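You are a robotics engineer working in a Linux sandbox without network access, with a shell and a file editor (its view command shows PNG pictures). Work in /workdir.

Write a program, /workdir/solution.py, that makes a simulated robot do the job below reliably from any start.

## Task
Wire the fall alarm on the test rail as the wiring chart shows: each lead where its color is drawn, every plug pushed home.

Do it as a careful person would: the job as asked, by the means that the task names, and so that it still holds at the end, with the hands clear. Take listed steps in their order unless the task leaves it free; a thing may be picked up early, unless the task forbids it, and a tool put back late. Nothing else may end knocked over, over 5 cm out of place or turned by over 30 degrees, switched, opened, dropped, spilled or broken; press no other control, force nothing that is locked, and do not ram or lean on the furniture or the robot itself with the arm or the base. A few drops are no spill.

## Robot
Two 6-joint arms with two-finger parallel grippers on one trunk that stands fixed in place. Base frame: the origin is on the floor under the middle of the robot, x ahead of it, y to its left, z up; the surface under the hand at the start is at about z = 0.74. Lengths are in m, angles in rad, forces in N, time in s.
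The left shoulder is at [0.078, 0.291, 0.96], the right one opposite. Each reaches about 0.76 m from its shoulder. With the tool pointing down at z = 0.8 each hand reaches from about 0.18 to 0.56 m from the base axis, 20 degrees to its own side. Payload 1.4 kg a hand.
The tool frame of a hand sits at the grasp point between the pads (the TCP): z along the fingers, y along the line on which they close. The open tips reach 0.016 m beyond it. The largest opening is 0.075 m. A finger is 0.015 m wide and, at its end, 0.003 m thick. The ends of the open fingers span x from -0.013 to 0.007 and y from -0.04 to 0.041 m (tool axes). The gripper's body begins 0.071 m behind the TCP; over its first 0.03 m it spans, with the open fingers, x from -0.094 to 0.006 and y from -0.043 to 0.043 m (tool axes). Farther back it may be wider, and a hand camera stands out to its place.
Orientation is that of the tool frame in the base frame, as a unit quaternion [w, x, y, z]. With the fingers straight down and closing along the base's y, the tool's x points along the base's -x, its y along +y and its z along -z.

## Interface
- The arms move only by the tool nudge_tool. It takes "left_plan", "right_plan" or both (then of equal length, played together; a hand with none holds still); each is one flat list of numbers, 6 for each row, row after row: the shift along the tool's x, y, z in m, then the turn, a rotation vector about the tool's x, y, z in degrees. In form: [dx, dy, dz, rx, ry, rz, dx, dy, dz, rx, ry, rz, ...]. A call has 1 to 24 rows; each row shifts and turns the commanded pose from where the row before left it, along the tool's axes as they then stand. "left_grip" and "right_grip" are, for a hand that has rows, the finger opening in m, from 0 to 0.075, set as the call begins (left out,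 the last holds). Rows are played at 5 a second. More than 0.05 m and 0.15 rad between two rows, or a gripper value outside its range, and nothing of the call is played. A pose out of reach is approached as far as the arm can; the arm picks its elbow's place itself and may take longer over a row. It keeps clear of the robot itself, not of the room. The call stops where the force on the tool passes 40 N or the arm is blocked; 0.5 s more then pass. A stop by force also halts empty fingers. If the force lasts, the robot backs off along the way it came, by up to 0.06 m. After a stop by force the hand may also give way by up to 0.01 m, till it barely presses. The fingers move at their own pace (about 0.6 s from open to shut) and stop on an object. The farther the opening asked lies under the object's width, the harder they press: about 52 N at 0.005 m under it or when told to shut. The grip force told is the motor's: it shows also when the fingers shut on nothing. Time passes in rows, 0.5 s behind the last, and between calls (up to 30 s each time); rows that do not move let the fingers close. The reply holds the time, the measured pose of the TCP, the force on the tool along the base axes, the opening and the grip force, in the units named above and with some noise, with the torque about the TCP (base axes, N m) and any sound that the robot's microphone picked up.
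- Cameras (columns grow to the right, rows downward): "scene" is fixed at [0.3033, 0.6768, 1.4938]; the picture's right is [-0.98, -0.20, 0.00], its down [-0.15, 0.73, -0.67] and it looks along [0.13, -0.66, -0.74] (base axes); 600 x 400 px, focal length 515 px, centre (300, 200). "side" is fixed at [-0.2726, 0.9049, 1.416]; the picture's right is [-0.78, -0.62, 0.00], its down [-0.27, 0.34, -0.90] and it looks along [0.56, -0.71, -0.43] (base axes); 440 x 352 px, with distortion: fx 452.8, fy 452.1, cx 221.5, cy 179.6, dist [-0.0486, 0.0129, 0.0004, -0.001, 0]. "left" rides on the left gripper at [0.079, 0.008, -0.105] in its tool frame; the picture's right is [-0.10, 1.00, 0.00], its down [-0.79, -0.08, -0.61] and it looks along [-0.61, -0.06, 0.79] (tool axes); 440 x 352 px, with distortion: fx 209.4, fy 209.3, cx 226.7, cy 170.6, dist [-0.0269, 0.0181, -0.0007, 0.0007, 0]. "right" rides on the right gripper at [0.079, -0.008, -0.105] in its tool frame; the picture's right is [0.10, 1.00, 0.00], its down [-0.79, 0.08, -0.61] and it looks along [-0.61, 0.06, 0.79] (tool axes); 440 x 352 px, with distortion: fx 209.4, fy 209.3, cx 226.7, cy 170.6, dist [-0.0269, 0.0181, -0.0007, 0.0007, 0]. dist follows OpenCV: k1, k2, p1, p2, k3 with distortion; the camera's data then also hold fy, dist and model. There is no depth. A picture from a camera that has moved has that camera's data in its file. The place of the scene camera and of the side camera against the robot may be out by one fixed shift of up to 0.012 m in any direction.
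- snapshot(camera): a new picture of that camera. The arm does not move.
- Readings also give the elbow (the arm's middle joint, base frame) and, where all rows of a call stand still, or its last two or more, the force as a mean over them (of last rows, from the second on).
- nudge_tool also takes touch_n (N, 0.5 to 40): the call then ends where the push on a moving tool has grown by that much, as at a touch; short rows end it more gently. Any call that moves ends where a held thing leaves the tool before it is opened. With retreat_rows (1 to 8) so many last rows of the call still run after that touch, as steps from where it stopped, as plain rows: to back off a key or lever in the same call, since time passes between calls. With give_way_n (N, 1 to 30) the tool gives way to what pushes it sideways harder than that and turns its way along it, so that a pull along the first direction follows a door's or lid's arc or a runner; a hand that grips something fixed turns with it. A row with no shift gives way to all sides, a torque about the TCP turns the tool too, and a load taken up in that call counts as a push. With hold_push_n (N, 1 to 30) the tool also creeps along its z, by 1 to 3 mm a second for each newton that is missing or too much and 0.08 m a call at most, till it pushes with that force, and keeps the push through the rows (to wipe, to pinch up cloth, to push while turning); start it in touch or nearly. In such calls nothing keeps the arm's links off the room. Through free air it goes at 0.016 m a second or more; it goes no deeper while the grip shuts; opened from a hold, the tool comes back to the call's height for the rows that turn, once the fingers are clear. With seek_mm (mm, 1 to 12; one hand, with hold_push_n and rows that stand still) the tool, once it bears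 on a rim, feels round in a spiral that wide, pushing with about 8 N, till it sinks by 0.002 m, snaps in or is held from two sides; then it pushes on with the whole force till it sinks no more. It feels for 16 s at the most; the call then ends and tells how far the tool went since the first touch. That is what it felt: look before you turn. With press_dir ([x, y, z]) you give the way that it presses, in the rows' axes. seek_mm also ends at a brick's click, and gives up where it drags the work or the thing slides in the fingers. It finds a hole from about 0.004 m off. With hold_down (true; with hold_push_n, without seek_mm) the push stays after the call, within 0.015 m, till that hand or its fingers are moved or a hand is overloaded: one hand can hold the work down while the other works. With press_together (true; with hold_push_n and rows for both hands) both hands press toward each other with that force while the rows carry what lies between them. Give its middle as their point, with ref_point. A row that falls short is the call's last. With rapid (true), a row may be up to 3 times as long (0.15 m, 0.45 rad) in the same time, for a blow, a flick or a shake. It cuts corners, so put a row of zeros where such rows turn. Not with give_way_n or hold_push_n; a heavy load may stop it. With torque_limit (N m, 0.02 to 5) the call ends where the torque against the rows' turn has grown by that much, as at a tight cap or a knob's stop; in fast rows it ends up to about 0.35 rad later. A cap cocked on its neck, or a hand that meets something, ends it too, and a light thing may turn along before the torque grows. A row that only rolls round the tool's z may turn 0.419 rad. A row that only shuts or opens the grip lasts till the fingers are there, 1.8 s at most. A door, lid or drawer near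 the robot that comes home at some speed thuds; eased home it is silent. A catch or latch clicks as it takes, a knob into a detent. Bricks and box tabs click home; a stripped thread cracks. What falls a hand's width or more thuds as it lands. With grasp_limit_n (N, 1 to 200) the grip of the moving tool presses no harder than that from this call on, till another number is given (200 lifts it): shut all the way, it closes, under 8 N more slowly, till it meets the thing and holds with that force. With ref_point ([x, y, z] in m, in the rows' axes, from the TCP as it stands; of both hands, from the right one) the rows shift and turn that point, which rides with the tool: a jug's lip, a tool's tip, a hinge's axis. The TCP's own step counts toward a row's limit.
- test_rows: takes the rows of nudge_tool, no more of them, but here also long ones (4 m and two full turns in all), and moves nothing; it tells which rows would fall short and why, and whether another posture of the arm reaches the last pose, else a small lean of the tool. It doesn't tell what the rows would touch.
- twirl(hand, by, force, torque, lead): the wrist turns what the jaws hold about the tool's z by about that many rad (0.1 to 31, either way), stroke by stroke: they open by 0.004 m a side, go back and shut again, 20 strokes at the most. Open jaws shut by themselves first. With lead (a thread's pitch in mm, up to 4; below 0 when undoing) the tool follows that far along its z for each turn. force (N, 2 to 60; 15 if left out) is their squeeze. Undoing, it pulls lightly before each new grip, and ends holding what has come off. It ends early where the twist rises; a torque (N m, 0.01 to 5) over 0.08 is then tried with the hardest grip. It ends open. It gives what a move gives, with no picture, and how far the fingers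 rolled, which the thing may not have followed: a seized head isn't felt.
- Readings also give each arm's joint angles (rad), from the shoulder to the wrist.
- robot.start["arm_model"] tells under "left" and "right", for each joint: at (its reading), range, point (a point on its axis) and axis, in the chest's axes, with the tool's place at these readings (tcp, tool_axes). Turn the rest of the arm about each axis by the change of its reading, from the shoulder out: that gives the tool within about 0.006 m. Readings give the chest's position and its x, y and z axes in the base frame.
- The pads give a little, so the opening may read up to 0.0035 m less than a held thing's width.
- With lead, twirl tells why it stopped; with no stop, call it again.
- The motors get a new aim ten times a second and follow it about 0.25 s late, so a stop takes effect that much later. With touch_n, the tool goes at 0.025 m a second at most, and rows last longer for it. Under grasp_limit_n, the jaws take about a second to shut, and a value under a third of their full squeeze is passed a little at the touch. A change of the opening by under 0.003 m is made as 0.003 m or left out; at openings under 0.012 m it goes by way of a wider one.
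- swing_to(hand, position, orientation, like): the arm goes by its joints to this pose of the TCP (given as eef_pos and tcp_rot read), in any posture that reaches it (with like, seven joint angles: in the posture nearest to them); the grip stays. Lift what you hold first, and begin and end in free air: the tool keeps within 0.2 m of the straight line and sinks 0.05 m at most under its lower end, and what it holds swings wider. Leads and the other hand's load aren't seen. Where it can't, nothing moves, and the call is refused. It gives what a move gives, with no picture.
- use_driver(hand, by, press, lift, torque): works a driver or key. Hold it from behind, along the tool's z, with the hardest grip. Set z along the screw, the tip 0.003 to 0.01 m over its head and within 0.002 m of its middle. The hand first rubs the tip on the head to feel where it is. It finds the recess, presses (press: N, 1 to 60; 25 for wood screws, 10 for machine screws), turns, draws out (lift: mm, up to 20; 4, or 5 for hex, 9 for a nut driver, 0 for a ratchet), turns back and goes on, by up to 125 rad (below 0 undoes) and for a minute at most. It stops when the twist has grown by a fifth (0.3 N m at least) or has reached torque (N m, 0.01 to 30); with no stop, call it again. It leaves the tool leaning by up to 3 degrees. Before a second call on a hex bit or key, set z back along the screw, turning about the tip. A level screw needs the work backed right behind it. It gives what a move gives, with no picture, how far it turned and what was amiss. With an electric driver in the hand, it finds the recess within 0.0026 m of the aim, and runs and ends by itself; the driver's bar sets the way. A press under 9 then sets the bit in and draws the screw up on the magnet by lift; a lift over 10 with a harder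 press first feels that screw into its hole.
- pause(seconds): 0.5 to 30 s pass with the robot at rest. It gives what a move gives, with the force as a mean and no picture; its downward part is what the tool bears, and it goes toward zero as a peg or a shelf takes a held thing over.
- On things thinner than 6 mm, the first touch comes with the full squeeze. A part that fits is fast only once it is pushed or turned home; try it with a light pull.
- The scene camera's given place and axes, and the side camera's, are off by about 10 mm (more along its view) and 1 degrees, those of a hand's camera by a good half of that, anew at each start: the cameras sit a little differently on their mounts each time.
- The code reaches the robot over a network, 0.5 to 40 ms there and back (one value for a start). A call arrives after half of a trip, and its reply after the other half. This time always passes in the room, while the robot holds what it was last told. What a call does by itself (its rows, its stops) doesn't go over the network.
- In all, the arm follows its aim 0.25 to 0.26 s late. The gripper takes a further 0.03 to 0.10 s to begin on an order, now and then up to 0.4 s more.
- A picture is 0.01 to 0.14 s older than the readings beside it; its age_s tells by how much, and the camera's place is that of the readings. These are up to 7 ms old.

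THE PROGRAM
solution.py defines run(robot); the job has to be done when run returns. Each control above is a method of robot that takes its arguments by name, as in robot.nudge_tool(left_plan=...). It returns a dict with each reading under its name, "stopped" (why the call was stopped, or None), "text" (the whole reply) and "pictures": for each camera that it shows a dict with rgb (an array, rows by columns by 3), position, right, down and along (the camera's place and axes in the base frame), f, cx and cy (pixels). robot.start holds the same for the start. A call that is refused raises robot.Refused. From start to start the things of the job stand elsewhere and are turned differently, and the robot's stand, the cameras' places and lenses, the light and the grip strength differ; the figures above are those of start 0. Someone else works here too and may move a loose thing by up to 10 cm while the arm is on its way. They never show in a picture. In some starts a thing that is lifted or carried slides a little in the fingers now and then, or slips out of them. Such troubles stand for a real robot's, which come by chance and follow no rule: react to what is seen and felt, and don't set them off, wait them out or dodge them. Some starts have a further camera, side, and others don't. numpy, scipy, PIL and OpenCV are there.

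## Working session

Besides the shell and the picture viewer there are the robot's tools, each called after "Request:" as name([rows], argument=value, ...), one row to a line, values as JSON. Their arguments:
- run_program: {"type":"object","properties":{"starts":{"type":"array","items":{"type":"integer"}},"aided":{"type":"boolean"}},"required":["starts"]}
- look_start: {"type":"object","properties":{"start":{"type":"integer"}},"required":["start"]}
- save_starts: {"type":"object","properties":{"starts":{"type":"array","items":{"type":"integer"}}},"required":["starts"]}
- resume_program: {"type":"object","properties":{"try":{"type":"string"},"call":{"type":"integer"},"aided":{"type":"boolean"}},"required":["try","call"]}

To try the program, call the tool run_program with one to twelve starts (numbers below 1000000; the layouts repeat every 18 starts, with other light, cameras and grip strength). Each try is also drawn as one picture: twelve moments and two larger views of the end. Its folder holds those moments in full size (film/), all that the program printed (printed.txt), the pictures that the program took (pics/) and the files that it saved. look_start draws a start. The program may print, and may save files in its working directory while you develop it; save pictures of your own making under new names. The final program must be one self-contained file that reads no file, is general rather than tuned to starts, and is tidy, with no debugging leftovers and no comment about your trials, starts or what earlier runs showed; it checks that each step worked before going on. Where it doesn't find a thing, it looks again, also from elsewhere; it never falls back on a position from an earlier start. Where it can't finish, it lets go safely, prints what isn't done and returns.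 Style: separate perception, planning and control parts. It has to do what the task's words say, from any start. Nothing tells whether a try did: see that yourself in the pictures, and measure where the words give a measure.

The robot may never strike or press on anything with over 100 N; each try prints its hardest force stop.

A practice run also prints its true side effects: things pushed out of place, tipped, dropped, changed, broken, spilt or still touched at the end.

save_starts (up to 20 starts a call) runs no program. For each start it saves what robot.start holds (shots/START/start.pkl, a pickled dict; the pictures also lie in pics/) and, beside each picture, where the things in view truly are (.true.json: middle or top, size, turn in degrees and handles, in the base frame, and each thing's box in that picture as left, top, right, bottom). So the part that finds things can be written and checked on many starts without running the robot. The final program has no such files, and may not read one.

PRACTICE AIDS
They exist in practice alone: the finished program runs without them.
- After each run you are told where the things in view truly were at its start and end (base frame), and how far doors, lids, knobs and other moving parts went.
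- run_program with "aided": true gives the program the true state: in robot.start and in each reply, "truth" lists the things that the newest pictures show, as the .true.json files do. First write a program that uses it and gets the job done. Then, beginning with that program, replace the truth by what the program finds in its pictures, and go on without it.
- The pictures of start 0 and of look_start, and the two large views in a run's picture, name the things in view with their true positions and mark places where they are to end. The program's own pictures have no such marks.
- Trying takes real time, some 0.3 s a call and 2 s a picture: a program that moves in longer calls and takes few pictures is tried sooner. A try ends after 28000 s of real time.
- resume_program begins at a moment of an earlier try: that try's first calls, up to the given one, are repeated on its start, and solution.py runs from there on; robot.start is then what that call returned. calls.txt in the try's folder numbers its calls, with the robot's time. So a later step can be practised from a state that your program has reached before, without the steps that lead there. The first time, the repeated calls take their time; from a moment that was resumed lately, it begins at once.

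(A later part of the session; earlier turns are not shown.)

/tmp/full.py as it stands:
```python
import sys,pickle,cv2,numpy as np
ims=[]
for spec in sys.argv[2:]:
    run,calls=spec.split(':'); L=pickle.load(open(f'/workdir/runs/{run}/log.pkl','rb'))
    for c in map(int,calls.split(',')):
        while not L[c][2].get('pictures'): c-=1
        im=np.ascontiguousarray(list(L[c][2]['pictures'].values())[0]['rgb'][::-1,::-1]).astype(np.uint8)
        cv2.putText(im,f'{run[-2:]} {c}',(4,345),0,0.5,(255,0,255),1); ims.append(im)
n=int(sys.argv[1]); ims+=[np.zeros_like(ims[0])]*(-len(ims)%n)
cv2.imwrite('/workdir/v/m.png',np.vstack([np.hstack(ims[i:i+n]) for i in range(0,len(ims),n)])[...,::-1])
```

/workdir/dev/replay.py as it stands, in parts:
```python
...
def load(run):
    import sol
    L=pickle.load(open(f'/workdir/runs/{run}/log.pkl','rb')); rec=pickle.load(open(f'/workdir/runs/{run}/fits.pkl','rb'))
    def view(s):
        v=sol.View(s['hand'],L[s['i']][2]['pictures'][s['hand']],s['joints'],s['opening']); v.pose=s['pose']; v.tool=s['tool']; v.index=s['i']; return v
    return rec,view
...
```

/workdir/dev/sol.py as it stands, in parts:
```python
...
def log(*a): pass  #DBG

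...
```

```bash
cd /workdir; python3 dev/track.py 019_start34 | cut -c1-170; sed -n '/JOIN yellow 4/,$p' runs/019_start34/log.txt | grep -E "JOIN|PRESS|push|STOP|held \[|left|socket 4|closed|at 0.006" | cut -c1-105 | head -70
```

```text
24 blu(-170,113,-0|-112) blu(-216,132,-0|-112) gre(-28,168,-0|-101) gre(-77,177,-0|-101) yel(-217,-79,-0|114) yel(-172,-58,-0|114) red(-61,-26,-0|-110) red(-108,-9,-0|-11
39  lay down at [-85. 90. -32.] -59.999999
46 gre(-87,94,-0|-63) gre(-47,178,-0|-55) JOIN green 1
73  left 1 snapped
76 gre(-98,111,0|-55) gre(-6,271,32|0) JOIN red 6
89  lay down at [-85. 210. -32.] 59.999999
97 red(-61,210,0|65) JOIN red 6
112 red(-50,218,2|84) F:fingers are held up; JOIN red 6
125  lay down at [-110. -0. -31.9] -14.9999
132 gre(-96,100,0|-63) red(-56,213,-0|92) red(-91,-13,0|-48) JOIN green 3
161  left 3 snapped
164 gre(-6,111,32|0) JOIN black 7
166  F:plug is out of reach; JOIN black 7
168  F:plug is out of reach; JOIN red 6
196  left 6 snapped
199 blu(-165,91,-0|-105) red(-97,181,0|92) red(-6,-109,32|0) JOIN red 8
202  F:plug is no longer where it was; JOIN red 8
217  lay down at [-85. 30. -31.9] 0.0
224 blu(-149,79,-0|-106) red(-59,44,8|32) F:right arm is blocked; JOIN red 8
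237  F:fingers are held up; JOIN red 8
249  lay down at [-110. -0. -31.9] 0.0
256 red(-81,25,2|-8) JOIN black 7
286  left 7 snapped
289 bla(-16,-155,32|1) JOIN blue 2
321  left 2 snapped
324 blu(-6,157,32|0) red(-70,29,2|88) JOIN yellow 5
353  left 5 snapped
356 yel(-6,-63,32|0) JOIN red 8
369  lay down at [-110. -0. -31.9] 0.0
376 red(-45,-37,0|-76) JOIN black 9
378  F:plug is no longer where it was; JOIN red 8
410  left 8 NOT SNAPPED
413 red(-9,-278,32|169) PRESS 8
424  left 8 snapped
427 red(-6,-279,32|-169) JOIN black 9
456  left 9 snapped
459 bla(-16,-404,32|0) JOIN yellow 4
561  lay down at [-110. 60. -31.9] 0.0
568 yel(-97,59,0|51) F:plug does not find its socket; JOIN blue 0
599  left 0 snapped
602 blu(-6,366,32|0) yel(-88,49,-0|43) JOIN yellow 4
704  lay down at [-85. 60. -31.9] 0.0
711 yel(-82,66,-0|45) F:plug does not find its socket; JOIN yellow 4
773  left 4 NOT SNAPPED
776 yel(-23,64,34|2) PRESS 4
793  left 4 NOT SNAPPED
796  PRESS 4
813  left 4 NOT SNAPPED
816  PRESS 4
834  left 4 NOT SNAPPED
459 JOIN yellow 4 [-212.8  -94.   -31.9] 111 t=836
469    closed 0.0140 [-1.9 -0.  17.5]
471    held [ 0.8 -0.1 -0.2 -0.3 -0.8  0. ] misfit 0.10 width 0.0140
474    held [-0.2  0.  -1.1  0.2 -0.1  0.4] misfit 0.22 width 0.0140
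477    held [-1.4  0.3  2.8  0.4 -2.9 -0.5] misfit 0.28 width 0.0140
480    held [-1.1 -0.2  0.9 -0.4 -3.   0.2] misfit 0.24 width 0.0140
485    at 0.006 [-1.5 -3.1 -2.6  0.5  1.7  0.5] [-5.8 -2.8  0.3]
486    push 8 3 [-1.3 -3.1 -5.4 -0.3  1.7  0.8] room 17.7
489    held [ 0.5 -0.2 -0.7 -0.2  0.  -0.1] misfit 0.43 width 0.0140
492    held [-0.9 -0.   1.4 -0.2 -2.1  0.2] misfit 0.12 width 0.0140
495    held [ 0.6  0.3 -0.4  0.1 -0.  -0.2] misfit 0.19 width 0.0140
500    at 0.006 [-1.7 -1.2 -3.   1.5  1.4  0.6] [-5.5 -4.5  1.3]
501    push 8 3 [-1.4 -0.9 -4.2 -0.3  2.   0.8] room 14.7
504    held [ 0.3 -0.3 -0.6  0.2  0.1 -0. ] misfit 0.40 width 0.0140
507    held [ 0.3  0.4 -0.1  0.1 -0.  -0. ] misfit 0.49 width 0.0140
510    held [ 0.2 -0.6 -0.2 -0.3 -0.   0.2] misfit 0.57 width 0.0140
515    at 0.006 [-2.4 -0.4 -3.2  1.   0.9  0.5] [-5.8 -3.8  2.9]
516    push 8 3 [-2.1  0.4 -3.2 -0.6  1.4  0.7] room 17.7
519    held [ 0.3  0.6 -0.1  0.  -0.  -0.2] misfit 0.55 width 0.0140
522    held [ 0.1 -0.3  0.2  0.  -1.2  0.1] misfit 0.41 width 0.0140
525    held [-0.5  0.5  0.4  0.2 -0.2 -0.1] misfit 0.27 width 0.0140
530    at 0.006 [-1.2 -3.8 -2.9 -2.   0.3  0.1] [-5.5 -3.9  0.1]
531    push 8 3 [-0.5 -3.4 -9.6  0.1  2.   0.8] room 9.0
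534    held [ 0.3 -0.5 -0.2 -0.1 -0.   0.1] misfit 0.46 width 0.0140
537    held [ 0.3  0.1 -0.1  0.2 -0.  -0.1] misfit 0.52 width 0.0140
540    held [ 0.3  0.1 -0.3 -0.2 -0.1 -0. ] misfit 0.48 width 0.0140
543    at 0.006 [-3.  -0.5 -3.1  1.1  1.4  1.1] [-6.2 -3.4  3.1]
544    push 8 3 [-3.2 -4.2 -7.3 -1.7  1.9  0.7] room 13.5
547    held [ 0.3 -0.3 -0.2 -0.1 -0.   0.1] misfit 0.44 width 0.0140
550    held [ 0.2  0.2 -0.2  0.1  0.3 -0. ] misfit 0.32 width 0.0140
553    held [ 1.  -0.  -1.7 -0.1  2.4  0.1] misfit 0.30 width 0.0140
558    at 0.006 [-1.  -0.3 -2.4  0.5  1.   0.3] [-2.7 -1.9  0.9]
559    push 8 3 [ 1.4 -2.3 -5.4 -0.6  0.5  0.4] room 19.8
563    held [-0.  -0.1  0.3  0.5  0.1 -0.2] misfit 0.60 width 0.0140
568 JOIN blue 0 [-212.   139.7  -31.9] -92 t=1014
571    look left 6 [-0.2 -0.4  0.4  0.   0.2  0.1]
571   over [-212.7  138.1  -31.9] -93 misfit 0.03 ('left', 40, 0, 0, 0.0)
574    look left 6 [-0.5  0.2  0.1  0.2  0.1  0.2]
576    look left 0 [ 0.1 -0.1 -0.2 -0.1 -0.1 -0.1]
579    look left 0 [ 0.1 -0.  -0.1 -0.  -0.  -0. ]
580    closed 0.0140 [-0.8 -0.  16.4]
582    look left 5 [ 0.1 -0.   0.3  0.2  0.2  0. ]
582    held [ 0.2 -0.3 -0.   0.3 -0.6  0.1] misfit 0.11 width 0.0140
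584    look left 3 [-0.1 -0.9 -1.1  0.1 -0.3 -0.1]
584    held [ 0.2  0.  -0.1 -0.3  0.3 -0.1] misfit 0.11 width 0.0140
587    look left 0 [ 0.2  0.5  0.4 -0.2  0.1  0. ]
587    held [ 0.1 -0.   0.2 -0.3 -0.8 -0.1] misfit 0.20 width 0.0140
590    look left 0 [ 0.   0.1  0.1 -0.   0.   0. ]
590    held [-0.6  0.1 -0.5 -0.2  0.3  0.1] misfit 0.31 width 0.0140
595    at 0.006 [ 0.3 -0.6 -0.4  0.9  0.2  0.4] [-7.5  0.6  6.6]
596    push 8 3 [15.   0.3  1.8  0.4 -1.3 -0. ] room 27.1
597    push 20 6 [28.   0.6  1.8  0.  -1.5 -0.1] room 14.2
598    push 17 6 [28.2 -0.5  0.  -0.  -0.3 -0.3] room 13.0
599   left 0 snapped
602    look left 3 [-0.1 -0.7 -0.5  0.1 -0.1 -0. ]
602 JOIN yellow 4 [-94.8  39.2 -31.8] 43 t=1078
604    look left 7 [ 1.1  0.1  0.4 -0.1 -0.2  0.2]
604   over [-94.   39.4 -31.8] 42 misfit 0.03 ('left', 40, 0, 0, 0.0)
606    look left 3 [-0.7  0.7  0.1 -0.1  0.3 -0.3]
608    look left 3 [-0.1 -0.  -0.   0.  -0.   0. ]
610    look left 0 [-0. -0. -0.  0. -0.  0.]
611    closed 0.0140 [-1.5  0.  17.6]
613    look left 6 [ 0.6 -0.   0.3 -0.1  0.1  0.1]
613    held [ 0.2 -0.   0.2 -0.3 -0.8 -0.1] misfit 0.44 width 0.0140
615    look left 6 [-0.2 -1.2  0.3  0.3 -0.   0.3]
615    held [-0.5 -0.3  0.1  0.2  0.2  0.2] misfit 0.19 width 0.0140
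618    look left 4 [-0.3  0.  -0.7 -0.  -0.1 -0.1]
618    held [-0.6  0.7 -0.5 -0.2 -1.4 -0.5] misfit 0.39 width 0.0140
621    look left 3 [-0.   0.  -0.3  0.1 -0.1 -0. ]
621    held [-0.5  0.1  0.3  0.2 -0.2 -0. ] misfit 0.43 width 0.0140
```

```bash
cd /workdir; ls runs/019*/fits.pkl; cat /tmp/r1.txt /tmp/r2.txt | cut -c1-200 | tail -5; python3 /tmp/full.py 4 019_start34:474,480,495,604,621,776,778,834; python3 - <<'E'
import pickle
L=pickle.load(open('/workdir/runs/019_start34/log.pkl','rb'))
for i in (474,477,480,485,486,495,500,501,621,776,796,816):
    print(i,[(t['centre'],t['yaw'],t['tilt']) for t in L[i][2].get('truth') or [] if t['name']=='yellow plug' and t['centre'][1]>-0.05])
E
```

```text
474 [([0.401, 0.037, 0.822], -90.0, 89)]
477 [([0.417, 0.041, 0.778], -89.0, 88)]
480 [([0.434, 0.038, 0.775], -89.0, 85)]
485 [([0.45, 0.036, 0.773], -89.0, 81)]
486 [([0.45, 0.036, 0.77], -89.0, 81)]
495 [([0.437, 0.039, 0.773], -90.0, 81)]
500 [([0.45, 0.038, 0.772], -89.0, 79)]
501 [([0.45, 0.037, 0.77], -89.0, 78)]
621 [([0.433, 0.038, 0.779], -89.0, 87)]
776 [([0.463, 0.038, 0.781], -88.0, 89)]
796 [([0.463, 0.038, 0.78], -88.0, 89)]
816 [([0.463, 0.039, 0.781], -89.0, 89)]ls: cannot access 'runs/019*/fits.pkl': No such file or directory
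```

View /workdir/v/m.png

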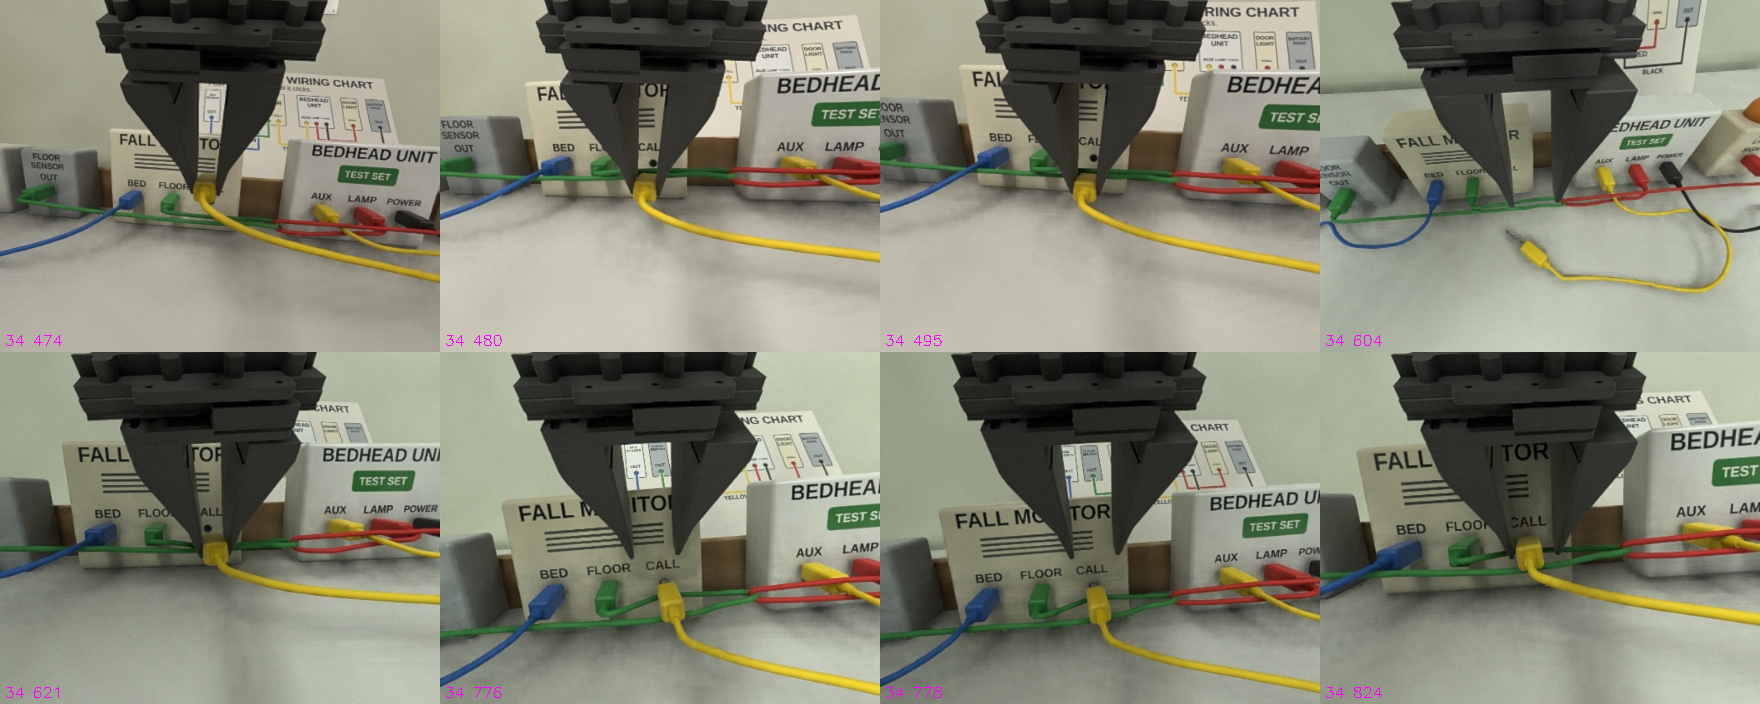

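```bash
cd /workdir; pgrep -af replay | head; cat /tmp/r1.txt; for r in 29 30 32; do echo == $r; python3 dev/track.py 019_start$r | grep -v "out of reach; JOIN black" | grep -v "left . snapped" | sed 's/F:plug /F:/;s/ -3[12]\.[0-9]*\]/]/' | cut -c1-200; done
```

```text
== 29
24 blu(-114,6,-0|-102) blu(-163,16,-0|-102) gre(-29,219,-0|-105) gre(-77,233,-0|-105) yel(-185,-95,-0|100) yel(-136,-86,-0|100) red(-44,-92,-0|-98) red(-93,-84,-0|-98) bla(-195,-218,-0|92) bla(-144,-2
39  lay down at [-110. 330.] 0.0
46 gre(-96,281,4|-27) JOIN red 8
60  lay down at [-170. 120.] 0.0
67 red(-186,76,4|-37) red(-116,-73,-0|82) JOIN green 3
71  F:does not lie as it seemed to; JOIN green 1
102 gre(-5,266,32|0) JOIN blue 2
133  lay down at [-170. 180.] 0.0
140 blu(-38,142,-0|-21) blu(-152,40,-0|-52) red(-196,56,0|65) red(-138,213,2|-100) F:has moved in the fingers; JOIN blue 2
171 blu(-5,152,32|0) blu(-145,44,-0|-42) JOIN red 6
173  F:is no longer where it was; JOIN yellow 5
205 yel(-5,-68,32|0) JOIN green 3
237 gre(-5,106,32|0) JOIN red 6
272 blu(-141,35,-0|-55) red(-263,-17,4|-69) red(-5,-114,32|-180) JOIN black 7
304 yel(-197,-85,-0|128) bla(-15,-160,32|0) JOIN blue 0
350 blu(-5,361,32|0) red(-158,236,2|-134) JOIN yellow 4
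384 yel(-5,60,32|0) JOIN black 9
420 bla(-15,-409,34|0) JOIN red 8
432  F:fingers are held up; JOIN red 8
444  lay down at [-140. 150.] 29.9999
451 red(-149,181,2|-145) JOIN red 8
503  left 8 NOT SNAPPED
506 red(-10,-283,32|4) PRESS 8
== 30
24 blu(-183,65,-0|-76) blu(-232,53,-0|-76) gre(-35,190,-0|-112) gre(-82,209,-0|-112) yel(-119,-12,-0|80) yel(-70,-21,-0|80) red(-45,-132,-0|-91) red(-95,-131,-0|-91) bla(-73,-236,-0|119) bla(-30,-212,
38  lay down at [-140. 270.] 0.0
45 gre(-122,254,4|-11) gre(-84,217,-0|-71) JOIN black 9
58  lay down at [ -85. -330.] 105.00
65 bla(-57,-346,-0|84) bla(-85,-328,0|107) JOIN red 6
96 red(-5,-110,32|0) red(-104,-136,-0|-77) JOIN yellow 4
110  lay down at [ -85. -210.] 0.0
117 yel(-127,-42,-0|40) yel(-92,-162,0|-16) red(-27,-277,-0|-42) JOIN red 8
149 yel(-83,-155,0|6) red(-5,-280,32|0) JOIN green 1
179 gre(-61,172,0|-38) gre(-5,270,32|0) JOIN black 9
185  F:does not lie as it seemed to; JOIN yellow 5
218 yel(-103,1,-0|34) yel(-5,-64,32|0) JOIN green 3
220  F:is no longer where it was; JOIN green 3
332 gre(-5,110,32|0) JOIN yellow 4
361 yel(-5,64,32|0) JOIN blue 2
391 blu(-5,156,32|0) JOIN blue 0
425 blu(-5,365,32|0) JOIN black 7
431  F:is out of reach
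452  JOIN black 7
461  F:is out of reach
482  JOIN black 7
491  F:is out of reach
512  JOIN black 7
521  F:is out of reach
542  JOIN black 7
551  F:is out of reach
572  JOIN black 7
581  F:is out of reach
602  JOIN black 7
611  F:is out of reach
632  JOIN black 7
641  F:is out of reach
654  JOIN black 9
659  F:does not lie as it seemed to; JOIN black 9
689 bla(-15,-405,32|0) bla(-68,-303,4|89) JOIN black 7
== 32
24 blu(-161,114,-0|-96) blu(-211,119,-0|-96) gre(-33,209,-0|-91) gre(-83,210,-0|-91) yel(-186,-10,-0|84) yel(-137,-15,-0|84) red(-28,-69,-0|-83) red(-78,-75,-0|-83) bla(-80,-198,-0|82) bla(-30,-205,-0
38  F:fingers are held up; JOIN black 9
69 bla(-95,-275,-0|34) bla(-17,-406,34|0) JOIN red 8
83  lay down at [ -85. -150.] -29.999
90 red(-84,-157,-0|159) red(-68,-94,-0|80) JOIN green 3
120 gre(-14,204,-0|-11) gre(-6,109,32|0) JOIN red 8
149 yel(-187,-175,0|60) yel(-146,-155,-0|82) red(-49,-219,-0|-157) red(-6,-281,32|-108) JOIN red 6
152  F:is no longer where it was; JOIN red 6
183 yel(-156,-159,8|87) yel(-132,-157,-0|72) red(-6,-111,32|-180) JOIN black 7
211 yel(-144,-158,-0|68) yel(-102,-175,-0|63) bla(-16,-157,32|0) JOIN green 1
216  F:does not lie as it seemed to; JOIN green 1
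246 gre(-6,269,32|0) JOIN yellow 5
278 yel(-6,-65,32|0) yel(-74,-181,-0|-21) JOIN yellow 4
291  F:fingers are held up; JOIN blue 2
323 blu(-6,155,32|0) JOIN yellow 4
335  lay down at [-140. -150.] 0.0
342 yel(-98,-183,-0|-25) JOIN yellow 4
353  lay down at [-110. -240.] -45.0
360 yel(-85,-249,-0|-44) JOIN yellow 4
375  lay down at [-110. -30.] -14.999
381 yel(-43,-187,-0|-21) F:left arm is blocked; JOIN yellow 4
383  F:is no longer where it was; JOIN yellow 4
415 yel(-6,63,32|0) JOIN blue 0
```

```bash
cd /workdir; ls; ls dev runs | head -100; wc -l src/*.py; ps aux | grep -E "replay|python" | head
```

```text
__pycache__
dev
pics
runs
shots
solution.py
src
start0
v
dev:
__pycache__
ba.py
ba2.py
ba3.py
base.py
build.sh
devmain.py
exp.py
fingerfit.py
kerr.py
kfit.py
kfit2.py
lag.py
marks0.py
mkexp.sh
mont.py
mosaic0.py
pushes.py
rec.py
replay.py
replay8.py
resume.py
sol.py
state.pkl
summ.sh
t_calib.py
t_dims.py
t_dir.py
t_held.py
t_plug.py
t_rest.py
t_zoom.py
track.py

runs:
002_start0
003_start0
003_start14
003_start3
004_start0
005_start0
006_start0
007_start0
008_start0
008_start1
008_start2
008_start3
008_start4
008_start5
008_start6
008_start7
008_start8
009_start0
010_start0
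010_start1
010_start2
011_start0
012_start0
013_start0
014_start2
015_start2
016_start3
017_start22
017_start23
017_start24
017_start25
017_start26
017_start27
018_start27
019_start28
019_start29
019_start30
019_start31
019_start32
019_start33
019_start34
019_start35
  272 src/p1_geometry.py
  531 src/p2_perception.py
  200 src/p3_chart.py
  255 src/p5_planning.py
  135 src/p6_control.py
  457 src/p7_job.py
 1850 total
agent     5814  0.0  0.0   4320  2652 ?        S    19:41   0:00 grep -E replay|python
```

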